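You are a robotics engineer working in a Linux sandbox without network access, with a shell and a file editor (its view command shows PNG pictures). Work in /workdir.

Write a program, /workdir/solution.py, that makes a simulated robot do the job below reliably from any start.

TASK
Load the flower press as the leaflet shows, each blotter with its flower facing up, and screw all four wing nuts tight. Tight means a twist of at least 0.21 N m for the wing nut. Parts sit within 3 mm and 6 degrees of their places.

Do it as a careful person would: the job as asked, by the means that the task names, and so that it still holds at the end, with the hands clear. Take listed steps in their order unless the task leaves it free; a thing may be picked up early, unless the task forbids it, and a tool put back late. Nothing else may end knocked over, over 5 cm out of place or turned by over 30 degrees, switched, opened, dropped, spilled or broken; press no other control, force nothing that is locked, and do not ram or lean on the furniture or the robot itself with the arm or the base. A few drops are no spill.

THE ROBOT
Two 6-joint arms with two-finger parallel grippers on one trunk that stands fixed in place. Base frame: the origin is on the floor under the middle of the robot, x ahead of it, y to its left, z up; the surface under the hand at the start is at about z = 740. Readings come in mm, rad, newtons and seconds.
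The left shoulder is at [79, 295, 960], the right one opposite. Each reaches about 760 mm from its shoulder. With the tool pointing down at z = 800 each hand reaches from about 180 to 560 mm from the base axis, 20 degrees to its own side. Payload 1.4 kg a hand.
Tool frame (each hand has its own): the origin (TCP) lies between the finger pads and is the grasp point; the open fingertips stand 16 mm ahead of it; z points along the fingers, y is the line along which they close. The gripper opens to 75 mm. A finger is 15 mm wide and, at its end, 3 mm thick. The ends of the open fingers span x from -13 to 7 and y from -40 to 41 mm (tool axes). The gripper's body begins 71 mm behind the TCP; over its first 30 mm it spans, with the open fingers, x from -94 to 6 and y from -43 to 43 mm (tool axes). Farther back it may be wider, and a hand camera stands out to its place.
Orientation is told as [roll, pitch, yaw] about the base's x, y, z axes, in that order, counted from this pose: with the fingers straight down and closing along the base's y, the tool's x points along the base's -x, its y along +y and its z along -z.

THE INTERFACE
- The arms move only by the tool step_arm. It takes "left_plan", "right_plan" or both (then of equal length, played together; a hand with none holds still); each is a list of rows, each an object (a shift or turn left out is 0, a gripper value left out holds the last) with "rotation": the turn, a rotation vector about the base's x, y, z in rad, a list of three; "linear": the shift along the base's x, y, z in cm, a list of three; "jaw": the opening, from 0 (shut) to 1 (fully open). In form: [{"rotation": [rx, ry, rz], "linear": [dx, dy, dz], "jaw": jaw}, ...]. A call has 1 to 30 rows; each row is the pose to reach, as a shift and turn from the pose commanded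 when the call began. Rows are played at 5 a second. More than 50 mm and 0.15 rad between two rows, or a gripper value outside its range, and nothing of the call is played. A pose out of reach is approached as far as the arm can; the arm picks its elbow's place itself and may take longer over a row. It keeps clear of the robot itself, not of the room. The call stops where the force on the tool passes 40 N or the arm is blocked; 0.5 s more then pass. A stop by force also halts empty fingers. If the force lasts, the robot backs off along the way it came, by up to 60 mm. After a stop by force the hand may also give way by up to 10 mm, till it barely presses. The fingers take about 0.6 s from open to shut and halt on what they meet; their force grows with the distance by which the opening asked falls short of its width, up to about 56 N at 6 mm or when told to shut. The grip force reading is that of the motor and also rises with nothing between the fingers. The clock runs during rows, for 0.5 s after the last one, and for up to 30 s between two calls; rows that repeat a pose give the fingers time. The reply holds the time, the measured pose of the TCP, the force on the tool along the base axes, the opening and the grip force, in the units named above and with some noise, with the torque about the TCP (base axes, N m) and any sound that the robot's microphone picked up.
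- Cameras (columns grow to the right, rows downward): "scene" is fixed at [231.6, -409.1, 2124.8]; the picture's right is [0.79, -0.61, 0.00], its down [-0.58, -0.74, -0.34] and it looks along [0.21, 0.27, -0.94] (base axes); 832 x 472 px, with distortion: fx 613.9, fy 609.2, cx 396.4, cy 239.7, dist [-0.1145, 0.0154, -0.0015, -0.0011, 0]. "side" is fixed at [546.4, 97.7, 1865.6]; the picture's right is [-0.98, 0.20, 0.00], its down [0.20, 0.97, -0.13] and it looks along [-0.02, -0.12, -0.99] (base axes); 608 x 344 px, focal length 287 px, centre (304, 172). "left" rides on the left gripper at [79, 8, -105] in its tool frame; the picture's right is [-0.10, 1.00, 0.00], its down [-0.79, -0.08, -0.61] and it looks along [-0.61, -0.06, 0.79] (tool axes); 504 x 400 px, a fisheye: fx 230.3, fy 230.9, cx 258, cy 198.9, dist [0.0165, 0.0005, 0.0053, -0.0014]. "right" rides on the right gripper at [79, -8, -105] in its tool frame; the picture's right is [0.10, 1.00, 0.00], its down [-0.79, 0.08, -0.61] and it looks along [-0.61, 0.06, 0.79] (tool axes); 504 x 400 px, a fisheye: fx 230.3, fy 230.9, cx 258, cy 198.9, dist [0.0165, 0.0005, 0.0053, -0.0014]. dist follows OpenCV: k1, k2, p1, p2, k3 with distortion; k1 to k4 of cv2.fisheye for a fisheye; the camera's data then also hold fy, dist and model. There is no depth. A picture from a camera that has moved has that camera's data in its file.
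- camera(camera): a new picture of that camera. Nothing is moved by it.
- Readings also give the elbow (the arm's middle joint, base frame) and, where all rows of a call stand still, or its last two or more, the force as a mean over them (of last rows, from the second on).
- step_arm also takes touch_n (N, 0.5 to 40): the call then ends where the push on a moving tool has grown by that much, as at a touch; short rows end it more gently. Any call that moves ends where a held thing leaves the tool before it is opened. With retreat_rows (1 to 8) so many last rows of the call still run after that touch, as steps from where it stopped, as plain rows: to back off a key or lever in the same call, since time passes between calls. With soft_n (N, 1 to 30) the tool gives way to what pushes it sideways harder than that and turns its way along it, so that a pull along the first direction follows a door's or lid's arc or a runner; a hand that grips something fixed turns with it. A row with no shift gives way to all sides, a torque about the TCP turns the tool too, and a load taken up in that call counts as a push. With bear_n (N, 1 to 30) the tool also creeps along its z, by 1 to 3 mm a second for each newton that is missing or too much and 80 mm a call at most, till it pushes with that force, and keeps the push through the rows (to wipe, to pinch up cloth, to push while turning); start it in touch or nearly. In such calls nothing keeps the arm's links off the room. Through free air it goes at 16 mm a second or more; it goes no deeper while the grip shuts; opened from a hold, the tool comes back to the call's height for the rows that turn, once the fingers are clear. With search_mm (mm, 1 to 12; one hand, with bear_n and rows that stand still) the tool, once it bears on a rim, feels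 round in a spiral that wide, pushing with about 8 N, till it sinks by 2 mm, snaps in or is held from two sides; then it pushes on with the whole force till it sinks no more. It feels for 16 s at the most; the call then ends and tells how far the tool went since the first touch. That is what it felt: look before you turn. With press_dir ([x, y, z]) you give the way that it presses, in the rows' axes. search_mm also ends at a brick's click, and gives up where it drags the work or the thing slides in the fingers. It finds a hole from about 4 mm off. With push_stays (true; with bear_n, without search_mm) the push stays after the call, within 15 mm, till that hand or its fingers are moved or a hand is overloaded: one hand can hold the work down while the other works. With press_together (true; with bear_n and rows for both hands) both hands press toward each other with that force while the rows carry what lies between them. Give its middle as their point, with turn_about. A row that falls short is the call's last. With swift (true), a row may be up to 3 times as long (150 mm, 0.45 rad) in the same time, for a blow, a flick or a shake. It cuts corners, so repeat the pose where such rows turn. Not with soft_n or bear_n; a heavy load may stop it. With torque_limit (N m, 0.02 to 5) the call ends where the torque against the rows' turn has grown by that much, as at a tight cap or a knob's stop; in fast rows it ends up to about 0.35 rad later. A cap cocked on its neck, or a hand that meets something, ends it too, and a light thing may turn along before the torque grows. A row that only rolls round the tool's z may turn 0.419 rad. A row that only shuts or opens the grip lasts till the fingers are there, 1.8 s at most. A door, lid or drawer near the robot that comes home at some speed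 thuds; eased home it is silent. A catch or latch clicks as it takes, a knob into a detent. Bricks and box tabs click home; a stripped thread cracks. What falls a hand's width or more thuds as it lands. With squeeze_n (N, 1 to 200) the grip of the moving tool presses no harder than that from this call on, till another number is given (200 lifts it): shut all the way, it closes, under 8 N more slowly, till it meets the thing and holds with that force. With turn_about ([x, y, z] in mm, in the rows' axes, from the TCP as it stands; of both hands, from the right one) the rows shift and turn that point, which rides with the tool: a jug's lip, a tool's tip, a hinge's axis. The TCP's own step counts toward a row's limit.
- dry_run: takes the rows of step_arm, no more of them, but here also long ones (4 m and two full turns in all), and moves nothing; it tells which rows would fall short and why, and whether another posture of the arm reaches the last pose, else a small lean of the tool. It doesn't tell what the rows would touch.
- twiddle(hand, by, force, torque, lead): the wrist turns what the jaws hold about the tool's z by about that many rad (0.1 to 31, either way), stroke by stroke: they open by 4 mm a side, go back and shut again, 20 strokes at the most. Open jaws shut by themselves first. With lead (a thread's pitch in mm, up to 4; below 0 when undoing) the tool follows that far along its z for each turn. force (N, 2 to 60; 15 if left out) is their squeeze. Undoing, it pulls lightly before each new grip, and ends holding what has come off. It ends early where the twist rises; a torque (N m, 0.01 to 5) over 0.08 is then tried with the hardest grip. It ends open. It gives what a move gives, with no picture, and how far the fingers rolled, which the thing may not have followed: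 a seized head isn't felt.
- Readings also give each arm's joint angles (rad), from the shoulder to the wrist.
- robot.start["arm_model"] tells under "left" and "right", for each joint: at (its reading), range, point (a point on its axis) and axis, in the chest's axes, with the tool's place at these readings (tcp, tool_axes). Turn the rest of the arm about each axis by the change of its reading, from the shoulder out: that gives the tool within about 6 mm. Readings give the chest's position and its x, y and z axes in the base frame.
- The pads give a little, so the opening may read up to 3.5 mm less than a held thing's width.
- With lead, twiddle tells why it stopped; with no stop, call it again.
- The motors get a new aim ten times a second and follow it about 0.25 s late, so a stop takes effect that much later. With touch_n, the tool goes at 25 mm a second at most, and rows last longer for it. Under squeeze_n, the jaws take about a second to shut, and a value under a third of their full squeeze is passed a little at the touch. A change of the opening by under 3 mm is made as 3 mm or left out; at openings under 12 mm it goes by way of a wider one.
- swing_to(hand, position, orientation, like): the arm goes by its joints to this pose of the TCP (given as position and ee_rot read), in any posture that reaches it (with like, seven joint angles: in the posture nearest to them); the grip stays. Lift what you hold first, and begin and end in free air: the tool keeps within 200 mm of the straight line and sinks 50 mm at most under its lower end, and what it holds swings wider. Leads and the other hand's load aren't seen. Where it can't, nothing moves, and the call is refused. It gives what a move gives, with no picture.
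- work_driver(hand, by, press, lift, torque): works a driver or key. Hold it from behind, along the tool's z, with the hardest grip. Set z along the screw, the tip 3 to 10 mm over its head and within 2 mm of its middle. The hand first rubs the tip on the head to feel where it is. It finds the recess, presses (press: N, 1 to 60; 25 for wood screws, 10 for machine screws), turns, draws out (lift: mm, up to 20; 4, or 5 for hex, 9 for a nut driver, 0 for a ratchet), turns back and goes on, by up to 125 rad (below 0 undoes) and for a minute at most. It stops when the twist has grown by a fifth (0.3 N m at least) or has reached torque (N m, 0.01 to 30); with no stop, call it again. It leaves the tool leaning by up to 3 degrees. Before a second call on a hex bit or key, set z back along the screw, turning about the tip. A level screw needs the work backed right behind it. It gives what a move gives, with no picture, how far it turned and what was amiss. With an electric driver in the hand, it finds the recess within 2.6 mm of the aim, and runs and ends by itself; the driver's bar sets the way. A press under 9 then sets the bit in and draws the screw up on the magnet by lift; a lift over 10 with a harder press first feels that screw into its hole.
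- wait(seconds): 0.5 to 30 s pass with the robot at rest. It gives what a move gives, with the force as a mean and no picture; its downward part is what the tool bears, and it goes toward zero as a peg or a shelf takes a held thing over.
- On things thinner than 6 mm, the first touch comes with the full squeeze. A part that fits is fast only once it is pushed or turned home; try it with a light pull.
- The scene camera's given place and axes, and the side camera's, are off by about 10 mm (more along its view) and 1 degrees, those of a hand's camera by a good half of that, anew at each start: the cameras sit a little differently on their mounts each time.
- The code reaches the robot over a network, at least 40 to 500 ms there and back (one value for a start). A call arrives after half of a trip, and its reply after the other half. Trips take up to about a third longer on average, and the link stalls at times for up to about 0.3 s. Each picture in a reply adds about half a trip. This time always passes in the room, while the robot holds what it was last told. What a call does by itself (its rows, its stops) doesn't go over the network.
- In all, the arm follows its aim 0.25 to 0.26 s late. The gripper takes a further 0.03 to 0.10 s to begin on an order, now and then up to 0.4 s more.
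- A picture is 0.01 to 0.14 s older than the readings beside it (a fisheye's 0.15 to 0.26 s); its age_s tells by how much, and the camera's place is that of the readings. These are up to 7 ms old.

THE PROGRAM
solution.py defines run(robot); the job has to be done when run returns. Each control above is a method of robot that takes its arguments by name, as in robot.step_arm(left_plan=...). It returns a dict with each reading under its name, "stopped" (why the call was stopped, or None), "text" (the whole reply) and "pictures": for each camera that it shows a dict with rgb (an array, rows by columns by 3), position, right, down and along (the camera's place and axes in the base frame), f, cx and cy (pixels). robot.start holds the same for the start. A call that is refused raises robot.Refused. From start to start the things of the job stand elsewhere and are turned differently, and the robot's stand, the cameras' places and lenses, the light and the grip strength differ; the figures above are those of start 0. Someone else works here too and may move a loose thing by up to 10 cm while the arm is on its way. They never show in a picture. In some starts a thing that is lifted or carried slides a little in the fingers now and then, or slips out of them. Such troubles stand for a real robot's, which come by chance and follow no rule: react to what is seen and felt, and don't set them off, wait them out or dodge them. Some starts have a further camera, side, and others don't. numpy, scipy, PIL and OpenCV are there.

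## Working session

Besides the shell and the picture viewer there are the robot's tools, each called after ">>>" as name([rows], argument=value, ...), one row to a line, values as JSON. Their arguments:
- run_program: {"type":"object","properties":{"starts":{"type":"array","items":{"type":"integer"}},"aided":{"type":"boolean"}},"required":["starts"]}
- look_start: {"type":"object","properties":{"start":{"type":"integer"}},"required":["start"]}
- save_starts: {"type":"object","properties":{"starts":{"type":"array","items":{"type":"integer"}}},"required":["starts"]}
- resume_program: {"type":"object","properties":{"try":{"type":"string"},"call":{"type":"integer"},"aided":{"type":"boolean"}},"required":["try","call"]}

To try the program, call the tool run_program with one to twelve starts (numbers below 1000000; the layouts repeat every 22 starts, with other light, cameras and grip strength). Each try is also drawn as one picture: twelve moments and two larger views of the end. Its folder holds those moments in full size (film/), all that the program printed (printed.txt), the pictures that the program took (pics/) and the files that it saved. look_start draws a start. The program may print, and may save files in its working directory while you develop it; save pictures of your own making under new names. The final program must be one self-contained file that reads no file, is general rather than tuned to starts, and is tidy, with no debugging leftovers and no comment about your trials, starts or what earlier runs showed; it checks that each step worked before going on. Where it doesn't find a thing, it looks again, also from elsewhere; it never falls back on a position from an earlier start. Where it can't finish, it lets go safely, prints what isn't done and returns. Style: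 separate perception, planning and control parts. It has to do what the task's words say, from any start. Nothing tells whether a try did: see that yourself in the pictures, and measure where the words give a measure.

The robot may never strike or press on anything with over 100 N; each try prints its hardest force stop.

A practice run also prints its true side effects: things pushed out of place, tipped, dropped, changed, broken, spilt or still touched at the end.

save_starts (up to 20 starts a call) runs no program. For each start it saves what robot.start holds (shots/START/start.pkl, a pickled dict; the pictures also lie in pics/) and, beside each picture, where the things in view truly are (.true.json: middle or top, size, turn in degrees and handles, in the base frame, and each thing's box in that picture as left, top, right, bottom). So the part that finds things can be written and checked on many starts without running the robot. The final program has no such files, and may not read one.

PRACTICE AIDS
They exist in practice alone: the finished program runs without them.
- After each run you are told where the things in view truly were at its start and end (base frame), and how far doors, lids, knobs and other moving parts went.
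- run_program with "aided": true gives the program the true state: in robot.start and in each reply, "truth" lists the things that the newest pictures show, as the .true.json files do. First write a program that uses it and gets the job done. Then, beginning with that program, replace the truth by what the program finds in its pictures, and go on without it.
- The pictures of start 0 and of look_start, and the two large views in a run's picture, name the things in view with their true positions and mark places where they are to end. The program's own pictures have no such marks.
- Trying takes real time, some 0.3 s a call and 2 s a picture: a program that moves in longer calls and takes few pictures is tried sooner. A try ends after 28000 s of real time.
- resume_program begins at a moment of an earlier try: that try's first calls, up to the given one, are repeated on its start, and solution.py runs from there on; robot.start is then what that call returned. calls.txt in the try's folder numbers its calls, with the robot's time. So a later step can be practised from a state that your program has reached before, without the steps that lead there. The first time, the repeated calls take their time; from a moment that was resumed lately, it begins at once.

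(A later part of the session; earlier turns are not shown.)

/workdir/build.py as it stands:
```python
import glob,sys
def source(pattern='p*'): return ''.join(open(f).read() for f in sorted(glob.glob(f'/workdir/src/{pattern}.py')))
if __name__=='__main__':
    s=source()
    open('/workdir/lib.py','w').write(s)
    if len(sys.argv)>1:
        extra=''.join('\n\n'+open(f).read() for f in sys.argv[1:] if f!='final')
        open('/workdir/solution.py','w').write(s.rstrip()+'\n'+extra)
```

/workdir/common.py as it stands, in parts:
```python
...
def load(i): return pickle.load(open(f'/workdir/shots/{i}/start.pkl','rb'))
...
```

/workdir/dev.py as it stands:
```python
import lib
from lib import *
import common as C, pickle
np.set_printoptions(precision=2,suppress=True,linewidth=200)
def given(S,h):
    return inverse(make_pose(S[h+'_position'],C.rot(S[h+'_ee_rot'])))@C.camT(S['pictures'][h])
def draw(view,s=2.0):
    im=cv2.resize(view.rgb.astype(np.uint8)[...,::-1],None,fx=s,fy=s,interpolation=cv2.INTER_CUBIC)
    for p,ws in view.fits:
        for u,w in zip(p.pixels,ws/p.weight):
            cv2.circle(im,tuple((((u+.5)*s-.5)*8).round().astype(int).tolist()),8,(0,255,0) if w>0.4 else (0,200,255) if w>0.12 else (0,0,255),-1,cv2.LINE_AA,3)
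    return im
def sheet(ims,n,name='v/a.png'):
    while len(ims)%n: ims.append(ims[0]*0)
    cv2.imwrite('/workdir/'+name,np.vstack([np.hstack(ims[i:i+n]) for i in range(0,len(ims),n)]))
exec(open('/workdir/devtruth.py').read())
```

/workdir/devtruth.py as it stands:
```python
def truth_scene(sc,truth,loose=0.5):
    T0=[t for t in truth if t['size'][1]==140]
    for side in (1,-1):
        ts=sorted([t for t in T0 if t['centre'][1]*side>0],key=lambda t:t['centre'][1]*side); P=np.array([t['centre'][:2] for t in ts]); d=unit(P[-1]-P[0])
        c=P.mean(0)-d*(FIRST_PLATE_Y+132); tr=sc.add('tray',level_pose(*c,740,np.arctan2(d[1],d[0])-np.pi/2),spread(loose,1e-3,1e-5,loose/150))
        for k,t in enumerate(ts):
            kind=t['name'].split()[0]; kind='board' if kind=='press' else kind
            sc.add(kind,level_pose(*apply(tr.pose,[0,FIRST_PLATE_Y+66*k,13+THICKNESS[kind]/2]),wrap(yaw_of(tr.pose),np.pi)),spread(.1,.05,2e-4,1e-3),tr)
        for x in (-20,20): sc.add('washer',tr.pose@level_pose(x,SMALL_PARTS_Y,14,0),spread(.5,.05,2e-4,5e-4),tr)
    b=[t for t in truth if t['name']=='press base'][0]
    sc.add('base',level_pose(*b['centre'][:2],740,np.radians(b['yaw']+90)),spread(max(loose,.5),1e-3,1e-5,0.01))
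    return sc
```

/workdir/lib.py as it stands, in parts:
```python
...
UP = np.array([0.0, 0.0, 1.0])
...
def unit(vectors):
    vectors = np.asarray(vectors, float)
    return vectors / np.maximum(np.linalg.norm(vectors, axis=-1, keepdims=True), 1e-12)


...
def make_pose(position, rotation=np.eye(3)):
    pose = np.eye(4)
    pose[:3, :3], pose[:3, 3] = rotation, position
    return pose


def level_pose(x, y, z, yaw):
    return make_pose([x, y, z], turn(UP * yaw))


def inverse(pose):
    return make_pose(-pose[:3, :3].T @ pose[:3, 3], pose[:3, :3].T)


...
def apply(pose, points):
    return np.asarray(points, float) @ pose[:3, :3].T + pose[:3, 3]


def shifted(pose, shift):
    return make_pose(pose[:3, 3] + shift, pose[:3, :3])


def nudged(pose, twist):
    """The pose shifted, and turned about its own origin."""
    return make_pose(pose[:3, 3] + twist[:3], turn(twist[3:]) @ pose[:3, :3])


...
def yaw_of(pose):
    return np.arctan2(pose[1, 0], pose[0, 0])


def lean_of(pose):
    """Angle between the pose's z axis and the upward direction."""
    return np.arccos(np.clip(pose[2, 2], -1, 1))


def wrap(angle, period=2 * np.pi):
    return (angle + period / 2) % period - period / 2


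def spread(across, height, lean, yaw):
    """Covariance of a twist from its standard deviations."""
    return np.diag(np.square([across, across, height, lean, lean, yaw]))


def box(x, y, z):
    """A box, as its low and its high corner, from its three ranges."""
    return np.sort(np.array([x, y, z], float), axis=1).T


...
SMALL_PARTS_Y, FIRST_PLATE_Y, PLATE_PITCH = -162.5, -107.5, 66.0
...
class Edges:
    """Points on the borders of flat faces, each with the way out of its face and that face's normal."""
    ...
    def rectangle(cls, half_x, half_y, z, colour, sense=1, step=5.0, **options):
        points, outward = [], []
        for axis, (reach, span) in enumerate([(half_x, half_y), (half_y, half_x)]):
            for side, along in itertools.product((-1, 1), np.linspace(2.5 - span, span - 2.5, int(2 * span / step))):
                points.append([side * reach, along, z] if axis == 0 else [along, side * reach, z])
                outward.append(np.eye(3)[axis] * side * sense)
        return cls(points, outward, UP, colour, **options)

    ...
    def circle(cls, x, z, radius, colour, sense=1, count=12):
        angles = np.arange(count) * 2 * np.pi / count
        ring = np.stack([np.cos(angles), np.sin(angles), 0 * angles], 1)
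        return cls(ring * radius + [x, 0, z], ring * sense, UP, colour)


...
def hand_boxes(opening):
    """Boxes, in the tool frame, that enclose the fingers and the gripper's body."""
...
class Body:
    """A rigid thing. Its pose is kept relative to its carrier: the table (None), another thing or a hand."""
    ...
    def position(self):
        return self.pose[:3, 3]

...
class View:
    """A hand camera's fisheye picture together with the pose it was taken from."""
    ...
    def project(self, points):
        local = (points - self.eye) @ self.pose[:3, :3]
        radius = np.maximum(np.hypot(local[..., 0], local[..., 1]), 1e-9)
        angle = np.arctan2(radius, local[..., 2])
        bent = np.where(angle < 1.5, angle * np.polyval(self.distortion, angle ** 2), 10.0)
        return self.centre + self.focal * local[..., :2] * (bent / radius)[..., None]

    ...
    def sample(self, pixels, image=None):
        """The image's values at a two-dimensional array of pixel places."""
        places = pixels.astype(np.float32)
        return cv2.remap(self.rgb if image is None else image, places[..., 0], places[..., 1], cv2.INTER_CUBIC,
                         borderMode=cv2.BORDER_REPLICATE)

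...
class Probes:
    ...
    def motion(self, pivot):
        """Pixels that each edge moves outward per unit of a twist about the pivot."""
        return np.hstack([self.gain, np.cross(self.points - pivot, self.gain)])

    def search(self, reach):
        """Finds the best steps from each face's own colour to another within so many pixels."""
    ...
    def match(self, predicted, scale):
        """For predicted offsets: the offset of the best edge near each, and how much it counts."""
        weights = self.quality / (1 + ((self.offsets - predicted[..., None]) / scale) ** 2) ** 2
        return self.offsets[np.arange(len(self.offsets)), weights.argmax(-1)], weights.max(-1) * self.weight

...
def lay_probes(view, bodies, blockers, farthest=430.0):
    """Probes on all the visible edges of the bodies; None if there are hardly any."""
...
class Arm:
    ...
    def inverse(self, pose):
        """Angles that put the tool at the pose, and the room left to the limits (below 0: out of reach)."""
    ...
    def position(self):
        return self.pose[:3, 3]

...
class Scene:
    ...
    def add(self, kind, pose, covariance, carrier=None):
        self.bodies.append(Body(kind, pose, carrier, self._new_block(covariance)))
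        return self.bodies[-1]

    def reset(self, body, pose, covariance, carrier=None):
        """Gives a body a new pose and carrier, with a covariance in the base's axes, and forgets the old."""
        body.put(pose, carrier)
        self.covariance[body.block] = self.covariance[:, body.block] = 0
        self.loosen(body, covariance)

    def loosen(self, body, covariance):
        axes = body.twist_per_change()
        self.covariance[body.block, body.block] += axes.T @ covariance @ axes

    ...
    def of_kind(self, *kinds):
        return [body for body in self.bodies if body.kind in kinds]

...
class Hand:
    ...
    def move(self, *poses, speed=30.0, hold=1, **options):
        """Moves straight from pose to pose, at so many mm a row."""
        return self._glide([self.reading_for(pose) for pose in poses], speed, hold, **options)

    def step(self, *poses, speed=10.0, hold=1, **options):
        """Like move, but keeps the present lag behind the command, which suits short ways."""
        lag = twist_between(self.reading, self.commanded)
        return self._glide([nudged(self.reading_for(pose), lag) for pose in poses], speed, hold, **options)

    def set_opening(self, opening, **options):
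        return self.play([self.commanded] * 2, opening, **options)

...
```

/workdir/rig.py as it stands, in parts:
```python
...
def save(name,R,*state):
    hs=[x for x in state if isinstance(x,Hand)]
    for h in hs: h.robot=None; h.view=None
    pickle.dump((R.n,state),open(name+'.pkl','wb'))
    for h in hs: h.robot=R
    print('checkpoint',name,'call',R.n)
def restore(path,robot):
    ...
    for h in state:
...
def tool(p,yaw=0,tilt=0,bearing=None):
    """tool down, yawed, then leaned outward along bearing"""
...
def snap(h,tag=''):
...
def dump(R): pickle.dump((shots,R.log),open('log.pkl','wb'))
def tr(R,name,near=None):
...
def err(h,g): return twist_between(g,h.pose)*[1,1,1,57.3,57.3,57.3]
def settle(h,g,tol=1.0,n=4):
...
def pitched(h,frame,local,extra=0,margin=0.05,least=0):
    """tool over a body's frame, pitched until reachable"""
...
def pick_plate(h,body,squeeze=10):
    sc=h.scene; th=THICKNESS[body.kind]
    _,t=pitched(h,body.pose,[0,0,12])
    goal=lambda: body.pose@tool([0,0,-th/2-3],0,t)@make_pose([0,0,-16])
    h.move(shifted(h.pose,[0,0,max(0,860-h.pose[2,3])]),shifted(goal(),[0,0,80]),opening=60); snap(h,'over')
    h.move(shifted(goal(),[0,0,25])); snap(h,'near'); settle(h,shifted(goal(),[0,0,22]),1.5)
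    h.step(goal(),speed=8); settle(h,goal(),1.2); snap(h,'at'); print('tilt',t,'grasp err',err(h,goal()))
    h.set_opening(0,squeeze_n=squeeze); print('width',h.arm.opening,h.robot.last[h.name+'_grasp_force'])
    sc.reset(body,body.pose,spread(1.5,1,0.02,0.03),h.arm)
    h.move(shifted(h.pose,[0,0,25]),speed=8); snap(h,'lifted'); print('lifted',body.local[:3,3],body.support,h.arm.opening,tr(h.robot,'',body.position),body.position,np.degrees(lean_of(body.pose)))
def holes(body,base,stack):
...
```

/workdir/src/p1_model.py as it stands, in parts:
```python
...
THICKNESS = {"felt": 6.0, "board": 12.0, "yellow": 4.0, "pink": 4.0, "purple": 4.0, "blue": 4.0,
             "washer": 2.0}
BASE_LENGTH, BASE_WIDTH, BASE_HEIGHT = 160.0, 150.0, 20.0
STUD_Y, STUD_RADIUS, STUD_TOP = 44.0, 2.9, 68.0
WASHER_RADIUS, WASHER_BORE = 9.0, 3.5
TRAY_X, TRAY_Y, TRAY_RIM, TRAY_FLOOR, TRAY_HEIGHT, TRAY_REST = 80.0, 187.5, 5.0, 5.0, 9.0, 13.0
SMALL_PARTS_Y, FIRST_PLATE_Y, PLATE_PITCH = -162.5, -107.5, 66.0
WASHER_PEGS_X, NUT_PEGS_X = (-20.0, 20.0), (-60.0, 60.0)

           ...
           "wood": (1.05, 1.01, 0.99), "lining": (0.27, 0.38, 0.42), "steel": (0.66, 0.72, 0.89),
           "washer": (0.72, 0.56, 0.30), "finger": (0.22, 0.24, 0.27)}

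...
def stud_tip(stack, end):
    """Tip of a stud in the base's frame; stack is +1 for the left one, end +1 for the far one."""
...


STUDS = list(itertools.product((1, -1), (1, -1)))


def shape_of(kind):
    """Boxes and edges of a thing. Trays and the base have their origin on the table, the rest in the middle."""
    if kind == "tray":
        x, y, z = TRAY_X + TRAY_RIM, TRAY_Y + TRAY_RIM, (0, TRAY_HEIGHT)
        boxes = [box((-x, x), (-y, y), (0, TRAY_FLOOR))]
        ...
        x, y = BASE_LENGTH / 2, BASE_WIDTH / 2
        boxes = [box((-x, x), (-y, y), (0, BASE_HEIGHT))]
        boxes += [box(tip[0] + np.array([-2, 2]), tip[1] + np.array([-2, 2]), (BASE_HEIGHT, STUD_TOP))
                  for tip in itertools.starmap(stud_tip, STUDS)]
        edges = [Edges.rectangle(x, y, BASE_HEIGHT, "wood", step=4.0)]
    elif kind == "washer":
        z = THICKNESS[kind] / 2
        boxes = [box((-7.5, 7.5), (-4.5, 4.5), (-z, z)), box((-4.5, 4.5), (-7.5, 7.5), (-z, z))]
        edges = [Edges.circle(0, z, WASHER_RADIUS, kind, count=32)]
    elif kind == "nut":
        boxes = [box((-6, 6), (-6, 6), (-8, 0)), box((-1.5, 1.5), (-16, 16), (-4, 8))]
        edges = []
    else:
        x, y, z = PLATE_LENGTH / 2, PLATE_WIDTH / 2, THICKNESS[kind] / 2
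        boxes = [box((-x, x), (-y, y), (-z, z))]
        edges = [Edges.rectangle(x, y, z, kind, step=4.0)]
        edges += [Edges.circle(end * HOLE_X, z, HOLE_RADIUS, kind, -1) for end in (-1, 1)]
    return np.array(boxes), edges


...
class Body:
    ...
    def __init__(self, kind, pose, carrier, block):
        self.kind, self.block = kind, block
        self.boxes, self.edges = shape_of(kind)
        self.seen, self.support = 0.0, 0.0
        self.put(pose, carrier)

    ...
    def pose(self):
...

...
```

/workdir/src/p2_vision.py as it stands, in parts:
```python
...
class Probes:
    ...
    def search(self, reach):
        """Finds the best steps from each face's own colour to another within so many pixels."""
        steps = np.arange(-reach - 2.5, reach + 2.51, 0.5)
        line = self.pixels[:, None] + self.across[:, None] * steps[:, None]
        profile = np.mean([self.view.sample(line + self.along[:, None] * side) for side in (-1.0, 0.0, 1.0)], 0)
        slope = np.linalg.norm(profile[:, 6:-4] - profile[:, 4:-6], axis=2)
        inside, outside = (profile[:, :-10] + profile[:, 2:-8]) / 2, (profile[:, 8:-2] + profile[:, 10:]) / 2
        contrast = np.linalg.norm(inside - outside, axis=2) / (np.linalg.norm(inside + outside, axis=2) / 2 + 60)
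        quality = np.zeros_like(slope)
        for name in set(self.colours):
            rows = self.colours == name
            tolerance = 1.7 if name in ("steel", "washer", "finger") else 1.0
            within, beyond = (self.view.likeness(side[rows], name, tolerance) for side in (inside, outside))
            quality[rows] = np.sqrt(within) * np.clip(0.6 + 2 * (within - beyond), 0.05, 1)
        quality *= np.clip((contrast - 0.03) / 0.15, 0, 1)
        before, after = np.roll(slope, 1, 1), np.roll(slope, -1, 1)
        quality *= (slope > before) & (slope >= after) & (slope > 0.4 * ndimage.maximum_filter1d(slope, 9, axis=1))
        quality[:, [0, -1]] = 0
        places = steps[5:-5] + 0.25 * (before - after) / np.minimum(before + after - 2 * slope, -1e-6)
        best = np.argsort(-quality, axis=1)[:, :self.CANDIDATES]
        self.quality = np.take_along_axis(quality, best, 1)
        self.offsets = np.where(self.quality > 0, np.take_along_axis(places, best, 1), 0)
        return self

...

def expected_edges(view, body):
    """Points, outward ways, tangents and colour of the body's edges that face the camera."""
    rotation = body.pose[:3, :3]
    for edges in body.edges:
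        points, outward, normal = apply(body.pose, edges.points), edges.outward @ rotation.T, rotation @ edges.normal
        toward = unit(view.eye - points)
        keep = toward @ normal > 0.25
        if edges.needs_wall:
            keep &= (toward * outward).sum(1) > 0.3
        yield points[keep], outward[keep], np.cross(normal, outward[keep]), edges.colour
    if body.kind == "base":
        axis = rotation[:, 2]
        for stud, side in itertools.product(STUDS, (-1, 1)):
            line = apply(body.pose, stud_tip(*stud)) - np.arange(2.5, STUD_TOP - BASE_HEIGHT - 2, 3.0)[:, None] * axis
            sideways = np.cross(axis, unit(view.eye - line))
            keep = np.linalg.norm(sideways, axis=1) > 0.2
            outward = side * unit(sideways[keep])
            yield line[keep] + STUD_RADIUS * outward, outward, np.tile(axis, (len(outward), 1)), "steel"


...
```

View /workdir/v/a.png

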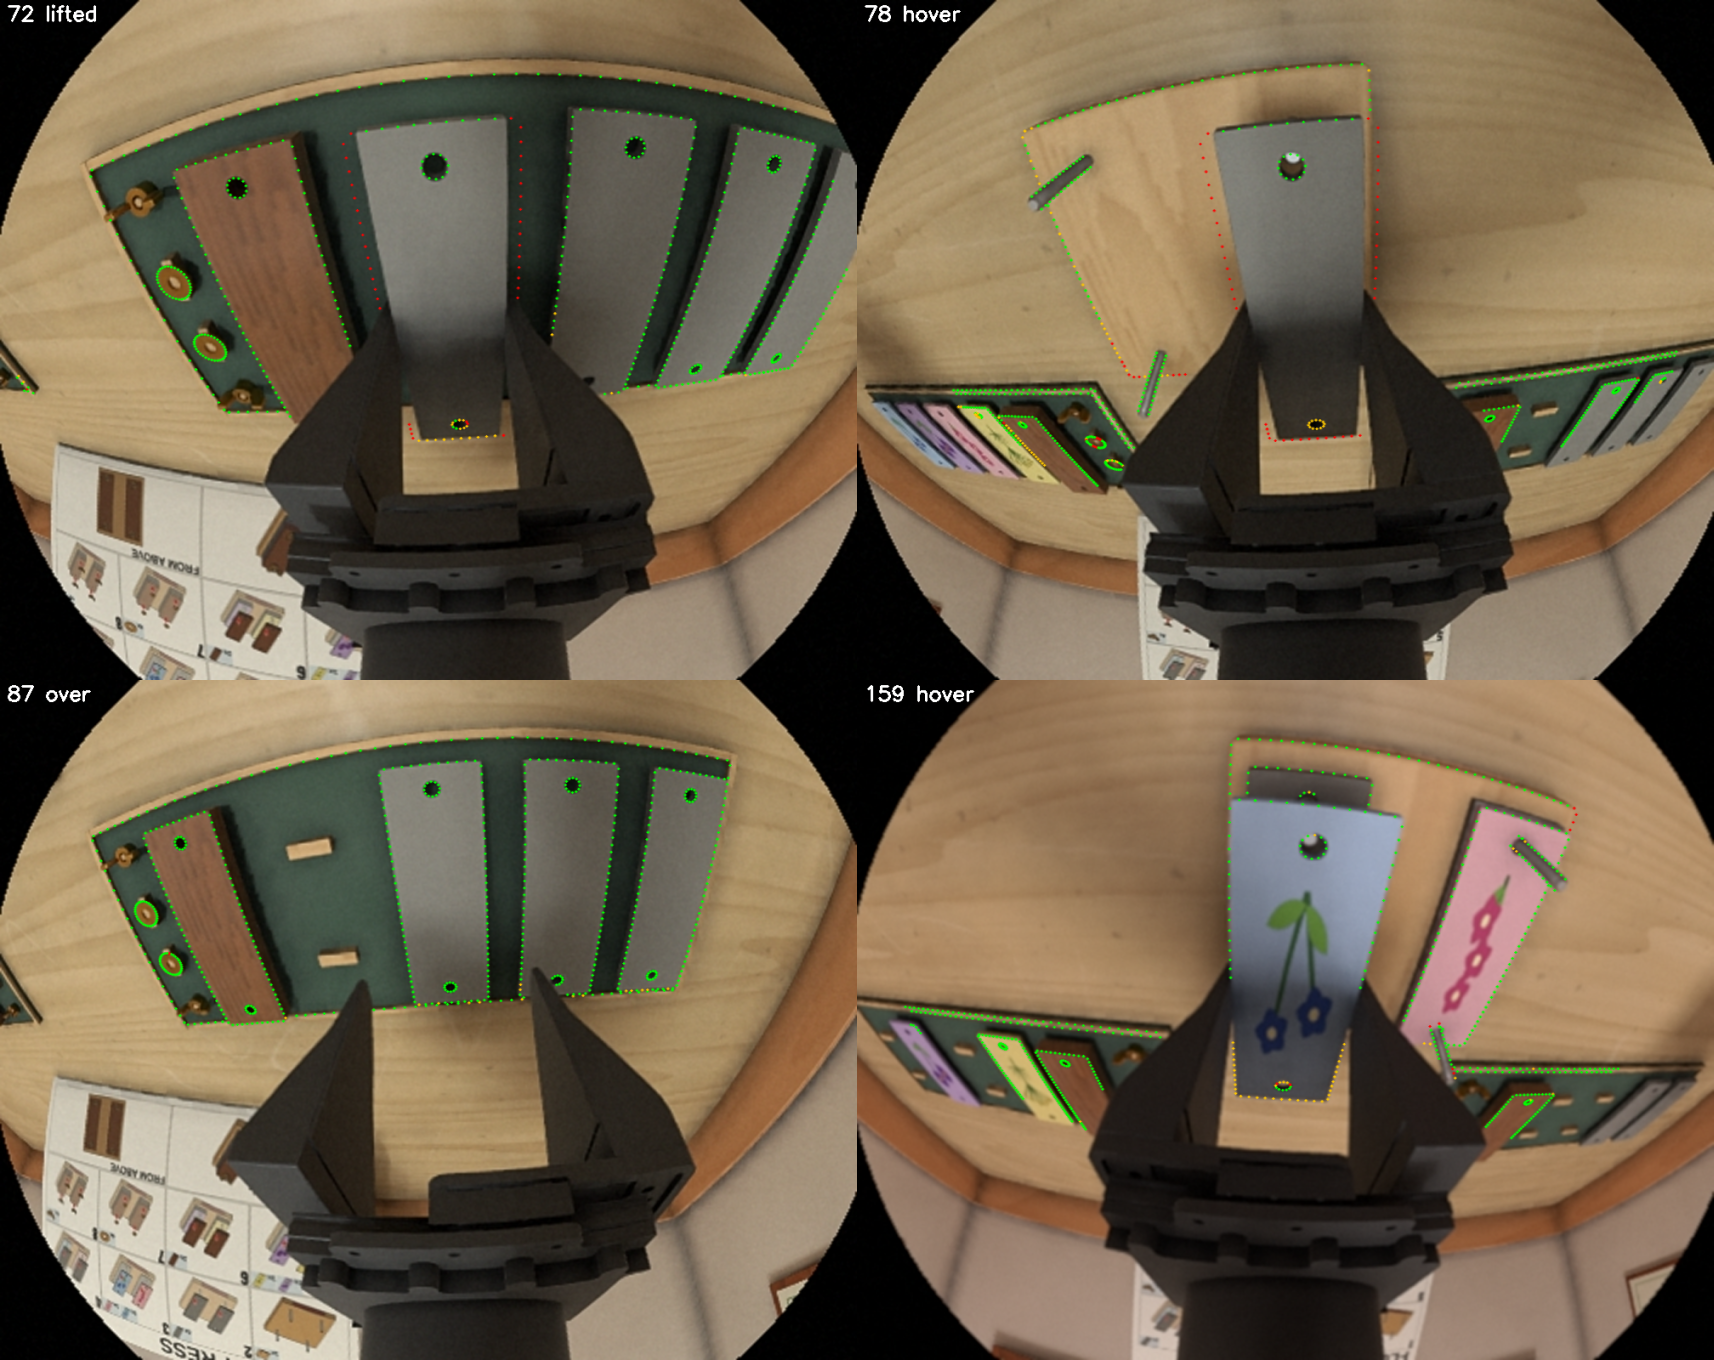

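```bash
cd /workdir
cat > c5.py <<'EOF'
from dev import *
import lib
from scipy.optimize import least_squares
rows=[]
sh=[]
for r in ('007_start6','008_start6','008_start20','009_start6'):
    sh+=[s for s in pickle.load(open(f'runs/{r}/log.pkl','rb'))[0] if s[1] in('','between','stud','left','above') ]
for H,Lg,W in ((20,160,150),(22,160,150),(23,160,150),(21,160,150),(22,159,149)):
    lib.BASE_HEIGHT=H; lib.BASE_LENGTH=Lg; lib.BASE_WIDTH=W; tot=[]; dz=[]
    for n,tag,pic,vp,tp,op,bodies,truth in sh:
        bs=[Body(k,p,None,None) for k,p in bodies]; b=[x for x in bs if x.kind=='base'][0]; v=View(pic,vp)
        v.table_colour=np.median(v.rgb[10:60,200:300],axis=(0,1))
        bl=lambda:[(x.pose,x.boxes) for x in bs]+[(tp,hand_boxes(op))]; p0=b.pose
        for sc_ in (2,1.5,1,0.7,0.7):
            p=lay_probes(v,[b],bl())
            if p is None: break
            p.search(5); M=p.motion(b.position); t,w=p.match(0*p.weight,sc_)
            b.local=nudged(b.local,np.linalg.solve(M.T*w@M+np.diag([.01]*3+[1e4,1e4,10]),M.T@(w*t)))
        if p is not None: tot.append(w.sum()/p.weight.sum()); dz.append(b.position[2]-p0[2,3])
    print(H,Lg,W,np.mean(tot).round(3),np.median(dz))
EOF
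OMP_NUM_THREADS=1 python c5.py
cat > c6.py <<'EOF'
from dev import *
shots,log=pickle.load(open('runs/007_start6/log.pkl','rb'))
ims=[]
for n,tag,pic,vp,tp,op,bodies,truth in shots:
    if tag!='nut': continue
    v=View(pic,vp); T=[p for k,p in bodies if k=='tray'][0]@level_pose(-60,SMALL_PARTS_Y,5,0)
    g=np.arange(-22,22,0.1); 
    for plane in ('yz','xy'):
        A,B=np.meshgrid(g,g[::-1])
        P=np.stack([0*A+(-1.5 if (inverse(T)@vp)[0,3]<0 else 1.5),A,B+8],-1) if plane=='yz' else np.stack([B,A,0*A+8],-1)
        im=np.clip(v.sample(v.project(apply(T,P)))*2,0,255).astype(np.uint8)[...,::-1].copy()
        for k in range(-20,21,4):
            for j in range(-20,21,4): cv2.circle(im,(220+k*10,220+j*10),1,(255,255,255) if k or j else (0,0,255),-1)
        ims.append(im)
sheet(ims,4)
EOF
python c6.py
```

```text
20 160 150 0.431 0.16366590996489094
22 160 150 0.43 -1.758616085579547
23 160 150 0.427 -2.723782491343286
21 160 150 0.431 -0.7745847033412474
22 159 149 0.456 -1.4669158253341266
```

View /workdir/v/a.png

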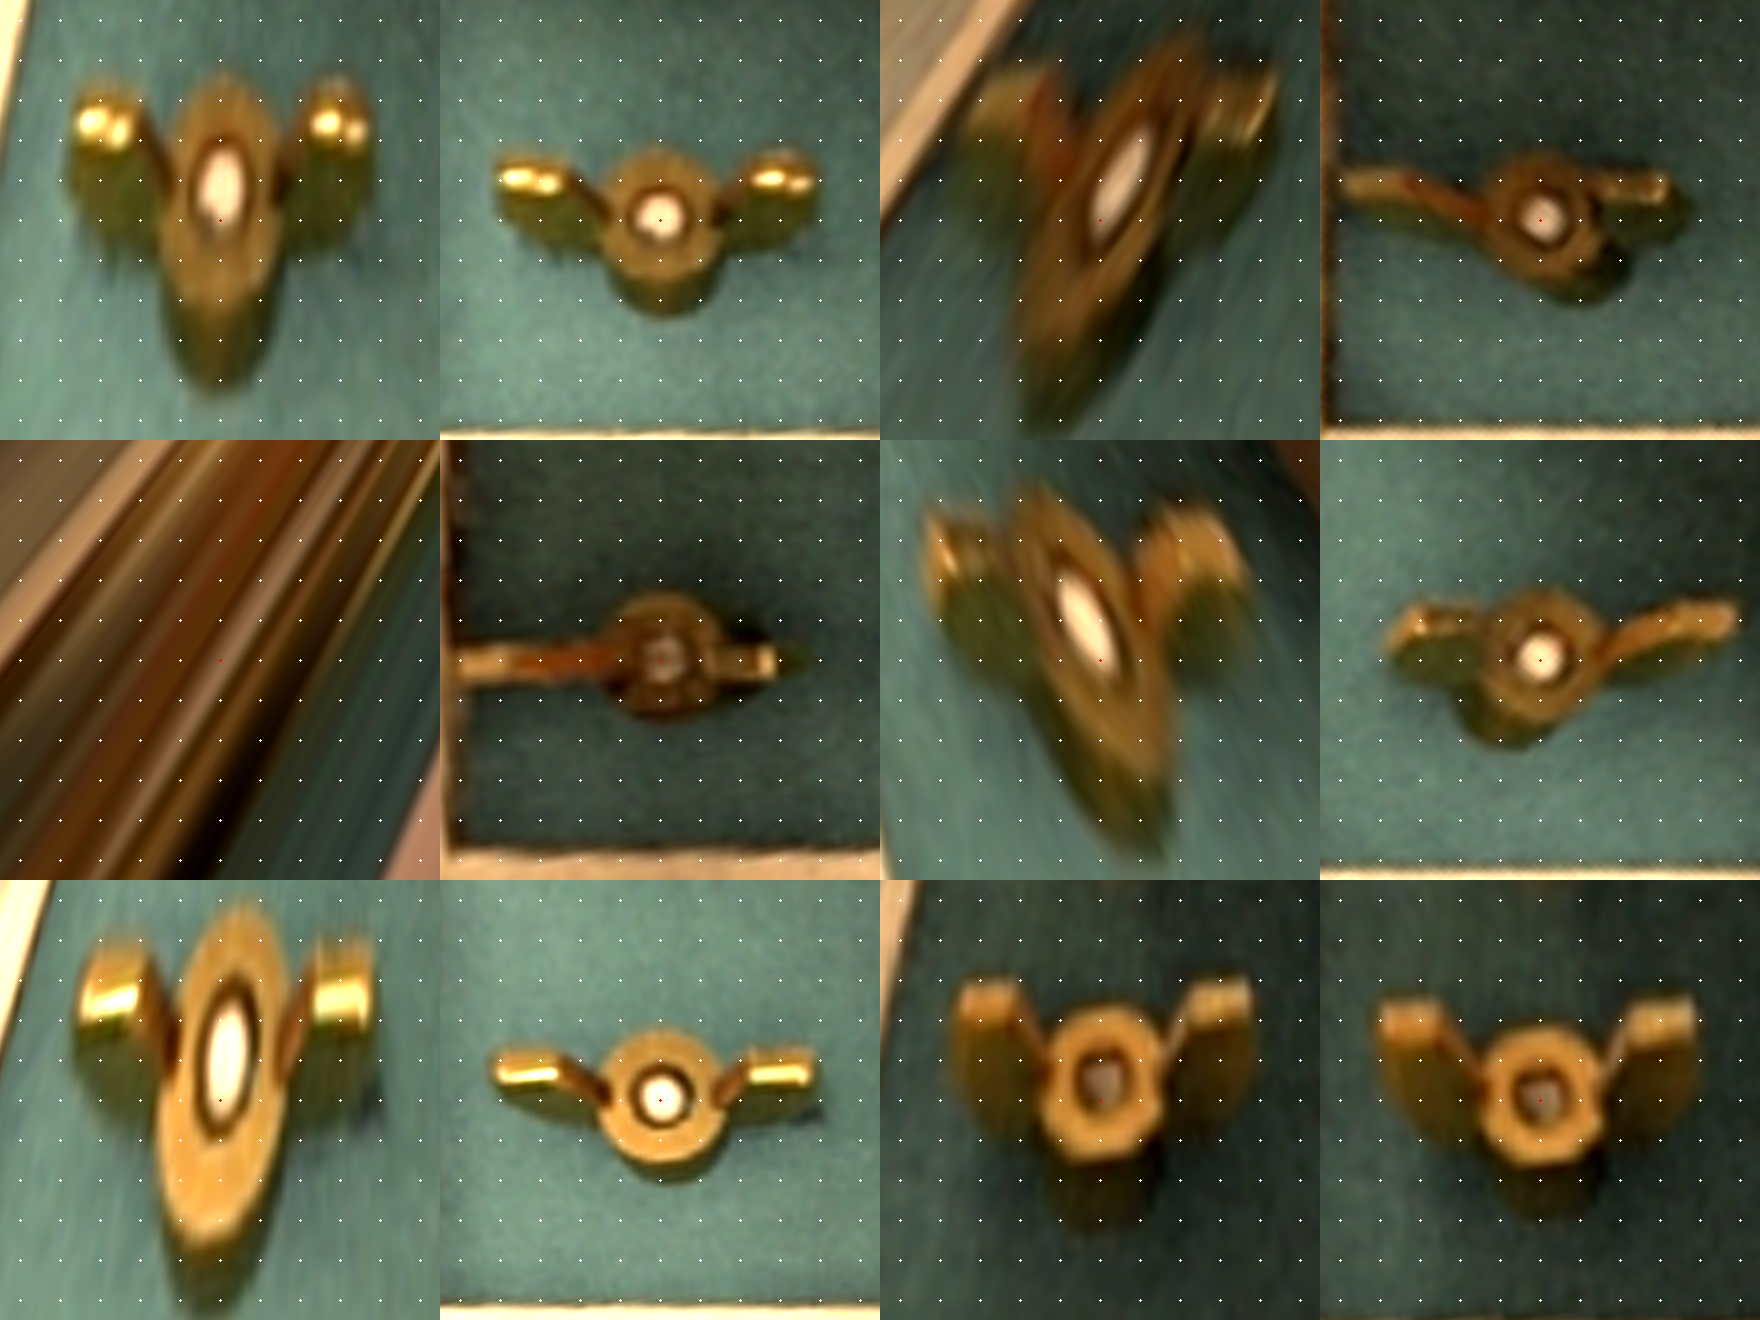

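```bash
cd /workdir && cat > c7.py <<'EOF'
from dev import *
sh=[]
for r in ('008_start6','008_start20','009_start6'):
    sh+=[s for s in pickle.load(open(f'runs/{r}/log.pkl','rb'))[0] if s[1] in('','between','left') ]
ims=[]
for n,tag,pic,vp,tp,op,bodies,truth in sh[::2][:8]:
    v=View(pic,vp); b=[p for k,p in bodies if k=='base'][0]
    for sy in (1,-1):
        u=v.project(apply(b,[-72,66*sy,20])); im=cv2.resize(cv2.getRectSubPix(pic['rgb'][...,::-1].copy(),(88,88),tuple(u.tolist())),None,fx=5,fy=5,interpolation=cv2.INTER_CUBIC)
        for z,c in ((20,(0,255,0)),(0,(0,0,255))):
            for p in v.project(apply(b,Edges.rectangle(80,75,z,'wood').points)): cv2.circle(im,tuple(((p-u+44)*5).round().astype(int).tolist()),1,c,-1)
        ims.append(im)
sheet(ims,4)
EOF
python c7.py
```

```text
(no output)
```

View /workdir/v/a.png

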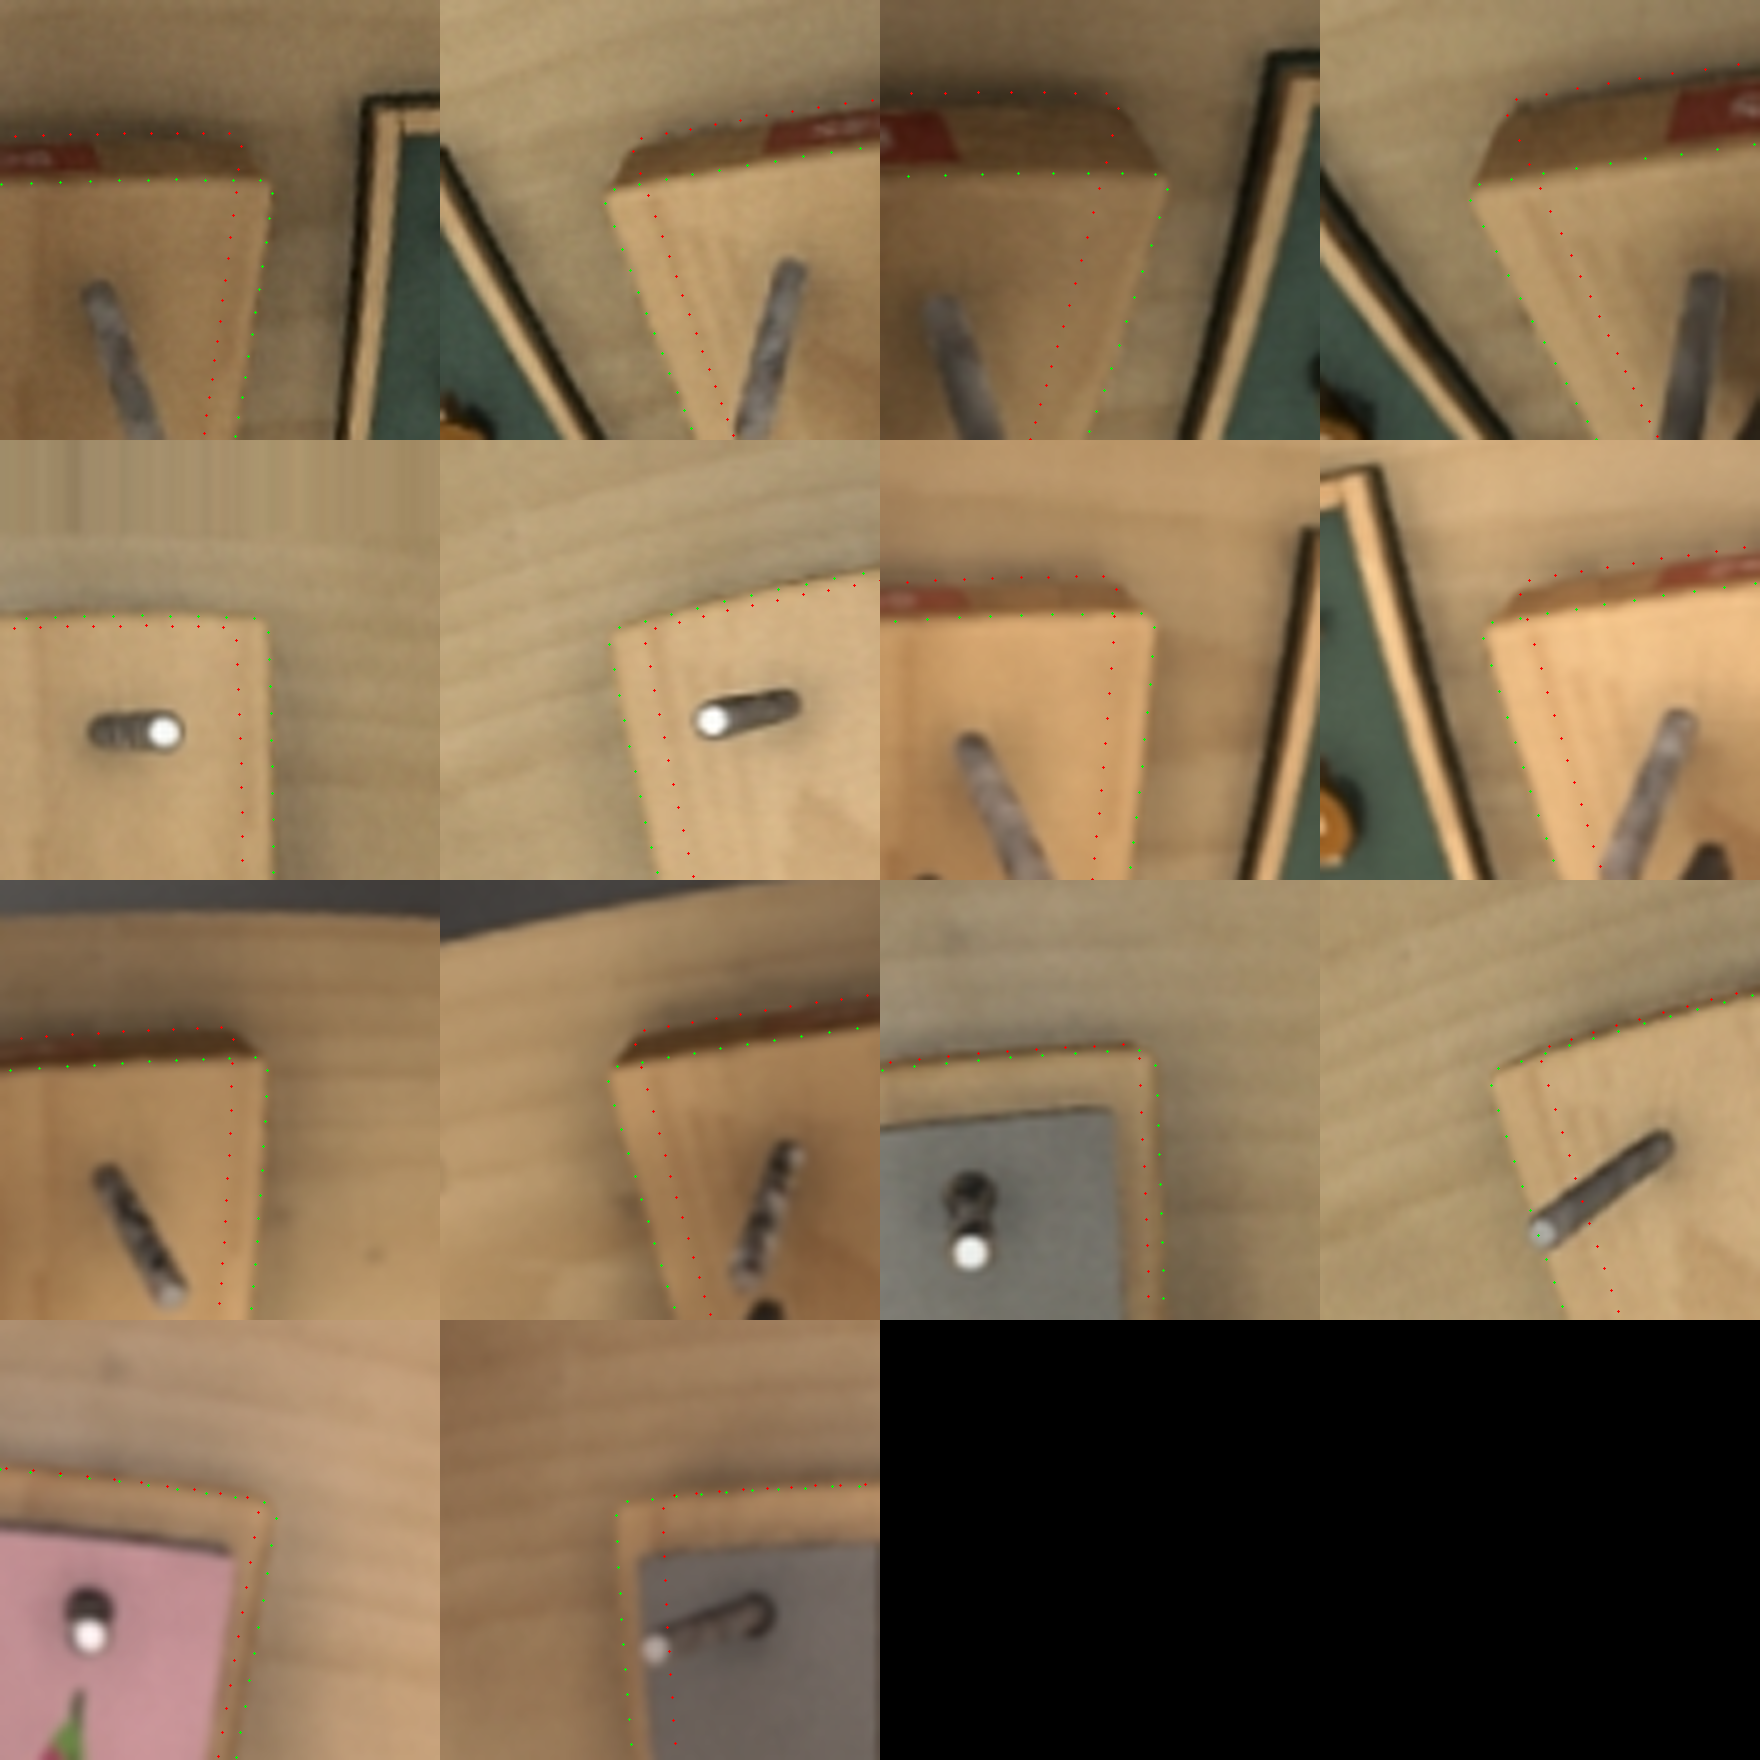

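```bash
cd /workdir && python - <<'EOF'
p='/workdir/src/p1_model.py'; s=open(p).read()
s=s.replace("160.0, 150.0, 20.0","160.0, 150.0, 22.0")
s=s.replace('''WASHER_RADIUS, WASHER_BORE = 9.0, 3.5
''','''WASHER_RADIUS, WASHER_BORE = 9.0, 3.5
HUB_RADIUS, HUB_HEIGHT, NUT_BORE, WING_THICKNESS = 6.4, 8.0, 3.0, 2.8
WING_OUTLINE = np.array([(5.5, -5.5), (10.5, -3.5), (14.3, 0.0), (15.5, 4.0), (14.7, 8.0), (9.2, 8.0), (5.5, 1.5)])
''')
s=s.replace('''"washer": (0.72, 0.56, 0.30), "finger"''','''"washer": (0.72, 0.56, 0.30), "nut": (0.45, 0.36, 0.17), "finger"''')
s=s.replace('''STUDS = list(itertools.product((1, -1), (1, -1)))
''','''STUDS = list(itertools.product((1, -1), (1, -1)))

# The corners of a wing nut's three convex parts; its origin is the top of its hub, its wings lie along y.
NUT_PARTS = [np.vstack([Edges.circle(0, z, HUB_RADIUS, "nut", count=16).points for z in (-HUB_HEIGHT, 0)])]
NUT_PARTS += [np.array([[face * WING_THICKNESS / 2, side * y, z] for face in (-1, 1) for y, z in WING_OUTLINE])
              for side in (-1, 1)]
''')
s=s.replace('''        boxes = [box((-6, 6), (-6, 6), (-8, 0)), box((-1.5, 1.5), (-16, 16), (-4, 8))]
        edges = []
''','''        boxes = [box((-5, 5), (-4, 4), (-HUB_HEIGHT, 0)), box((-4, 4), (-5, 5), (-HUB_HEIGHT, 0))]
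        boxes += [box((-1.2, 1.2), (side * 8, side * 14.5), (-2, 7.5)) for side in (-1, 1)]
        edges = [Edges.circle(0, 0, HUB_RADIUS, "washer", count=20), Edges.circle(0, 0, NUT_BORE, "washer", -1)]
''')
s=s.replace('''edges = [Edges.circle(0, z, WASHER_RADIUS, kind, count=32)]''','''edges = [Edges.circle(0, z, WASHER_RADIUS, kind, count=32), Edges.circle(0, z, WASHER_BORE, kind, -1)]''')
s=s.replace('''        self.seen, self.support = 0.0, 0.0
''','''        self.seen, self.support, self.squash = 0.0, 0.0, 1.0
''')
open(p,'w').write(s)
p='/workdir/src/p2_vision.py'; s=open(p).read()
s=s.replace('("steel", "washer", "finger")','("steel", "washer", "nut", "finger")')
s=s.replace('''def expected_edges(view, body):''','''def nut_outline(view, pose):
    """Points, outward ways and tangents along a wing nut's silhouette."""
    parts = [apply(pose, part) for part in NUT_PARTS]
    pixels = [view.project(part).astype(np.float32) for part in parts]
    hulls = [cv2.convexHull(flat, returnPoints=False)[:, 0] for flat in pixels]
    for part, hull in zip(parts, hulls):
        corners = part[np.r_[hull, hull[0]]]
        lengths = np.r_[0, np.cumsum(np.linalg.norm(np.diff(corners, axis=0), axis=1))]
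        places = np.arange(0.8, lengths[-1], 1.6)
        sides = np.searchsorted(lengths, places) - 1
        tangent = unit(corners[sides + 1] - corners[sides])
        points = corners[sides] + tangent * (places - lengths[sides])[:, None]
        outward = unit(np.cross(tangent, view.eye - points))
        outward *= np.sign(((points - part.mean(0)) * outward).sum(1))[:, None]
        keep = np.array([all(cv2.pointPolygonTest(flat[ring], pixel, False) < 0 for flat, ring in zip(pixels, hulls))
                         for pixel in view.project(points + outward).tolist()], bool)
        yield points[keep], outward[keep], tangent[keep]


def expected_edges(view, body):''')
s=s.replace('''        points, outward, normal = apply(body.pose, edges.points), edges.outward @ rotation.T, rotation @ edges.normal
''','''        points = apply(body.pose, edges.points * [1, body.squash, 1])
        outward, normal = edges.outward @ rotation.T, rotation @ edges.normal
''')
s=s.replace('''    if body.kind == "base":
        axis''','''    if body.kind == "nut":
        for outline in nut_outline(view, body.pose):
            yield *outline, "nut"
    if body.kind == "base":
        axis''')
open(p,'w').write(s)
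EOF
python build.py
cat >> rig.py <<'EOF'
def refresh(sc):
    for b in sc.bodies:
        b.boxes,b.edges=shape_of(b.kind); b.squash=getattr(b,'squash',1.0)
def put_plate(h,body,base,stack,height):
    sc=h.scene; th=THICKNESS[body.kind]; R=h.robot
    if body.kind=='felt': body.squash=(h.arm.opening+0.4)/46
    goal=lambda z: base.pose@level_pose(0,44*stack,68+th/2+z,0)@inverse(body.local)
    def look(tag):
        sc.loosen(body,spread(.2,.2,.004,.002)); sc.loosen(base,spread(.2,1e-3,1e-5,.002)); ok=snap(h,tag); print(R.n,tag,ok,'holes',holes(body,base,stack).ravel(),'sup %.2f %.2f'%(body.support,base.support),'F',h.force); return holes(body,base,stack)
    h.move(shifted(h.pose,[0,0,60]),goal(25),speed=25); look('above')
    h.move(goal(8)); look('hover')
    for attempt in range(8):
        for i in range(5):
            h.step(goal(2.5)); e=look('hover')
            if np.linalg.norm(e[:,:2],axis=1).max()<0.9 and e[:,2].min()>0.5: break
        h.step(goal(-6),speed=3); e=look('down')
        if e[:,2].max()<-2: break
    else: raise Exception('no go')
    h.step(goal(height-68+5),speed=6); look('seated')
    h.set_opening(56); body.squash=1; sc.reset(body,base.pose@level_pose(0,44*stack,height+th/2,0),spread(.4,1,.003,.005),base)
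    h.move(shifted(h.pose,[0,0,80])); snap(h,'left'); print(body.support,body.local[:3,3],tr(R,'',body.position),tr(R,'base'))
def park(h): h.move(shifted(h.pose,[0,0,max(0,860-h.pose[2,3])]),tool([330,330*h.side,900],0,0))
EOF
cat > solution.py <<'EOF'
import sys; sys.path.insert(0,'/workdir')
from rig import *
def run(robot):
    R,sc,L,Rt=restore('009_start6/four',robot); refresh(sc)
    base=sc.of_kind('base')[0]; trays=sc.of_kind('tray')
    for b in sc.bodies:
        if b.carrier is base: b.local=shifted(b.local,[0,0,2])
    for t in trays:
        for x in NUT_PEGS_X: sc.add('nut',t.pose@level_pose(x,SMALL_PARTS_Y,13,0),spread(.7,.1,2e-3,0.05),t)
    try:
      K=sc.of_kind
      for h,body,stack,z,pk in ((L,K('felt')[2],1,32,0),(L,K('felt')[3],-1,32,1),(Rt,K('yellow')[0],1,38,0),(Rt,K('purple')[0],-1,38,0),(Rt,K('board')[1],-1,42,1),(L,K('board')[0],1,42,0)):
        pick_plate(h,body,6 if body.kind=='felt' else 10); put_plate(h,body,base,stack,z)
        if pk: park(h)
      save('plates',R,sc,L,Rt)
      for w in K('washer'):
        h=L if w.position[1]>0 else Rt; stack=h.side; end=1 if w.position[0]>w.carrier.position[0] else -1
        if h is Rt and L.pose[1,3]<200: park(L)
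        fr=lambda: level_pose(*w.position,wrap(yaw_of(w.carrier.pose),np.pi)); _,t=pitched(h,fr(),[0,0,12])
        goal=lambda: fr()@tool([0,0,0],0,t)@make_pose([0,0,-12])
        h.move(shifted(h.pose,[0,0,max(0,860-h.pose[2,3])]),shifted(goal(),[0,0,80]),opening=32); snap(h,'over')
        h.move(shifted(goal(),[0,0,22])); snap(h,'near'); settle(h,shifted(goal(),[0,0,16]),1.5)
        h.step(goal(),speed=8); settle(h,goal(),1.2); snap(h,'at'); print('tilt',t,'grasp err',err(h,goal()))
        h.set_opening(0,squeeze_n=10); print('width',h.arm.opening,h.robot.last[h.name+'_grasp_force'])
        sc.reset(w,fr(),spread(1.5,1,0.05,1e-4),h.arm)
        h.move(shifted(h.pose,[0,0,25]),speed=8); snap(h,'lifted'); print('lifted',w.local[:3,3],w.support,h.arm.opening,tr(R,'',w.position),w.position,np.degrees(lean_of(w.pose)))
        goal=lambda z: base.pose@make_pose(stud_tip(stack,end)+[0,0,1+z])@inverse(w.local)
        def look(tag):
            sc.loosen(w,spread(.2,.2,.01,1e-4)); sc.loosen(base,spread(.2,1e-3,1e-5,.002)); ok=snap(h,tag); e=apply(inverse(base.pose),w.position)-stud_tip(stack,end)-UP
            print(R.n,tag,ok,'hole',e,'sup %.2f %.2f'%(w.support,base.support),'lean %.1f'%np.degrees(lean_of(w.pose)),'F',h.force); return e
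        h.move(shifted(h.pose,[0,0,60]),goal(25),speed=25); look('above'); h.move(goal(8)); look('hover')
        for attempt in range(6):
            for i in range(5):
                h.step(goal(2.5)); e=look('hover')
                if np.linalg.norm(e[:2])<0.8 and e[2]>0.5: break
            h.step(goal(-7),speed=3); e=look('down')
            if e[2]<-3: break
        h.set_opening(30); sc.reset(w,base.pose@make_pose(stud_tip(stack,end)-[0,0,13]),spread(.4,1,.003,1e-4),base)
        h.move(shifted(h.pose,[0,0,50])); snap(h,'left'); print(w.support,w.local[:3,3],tr(R,'',w.position),tr(R,'base'))
      park(Rt)
      save('washers',R,sc,L,Rt)
    finally: dump(R)
EOF
```

```text
(no output)
```

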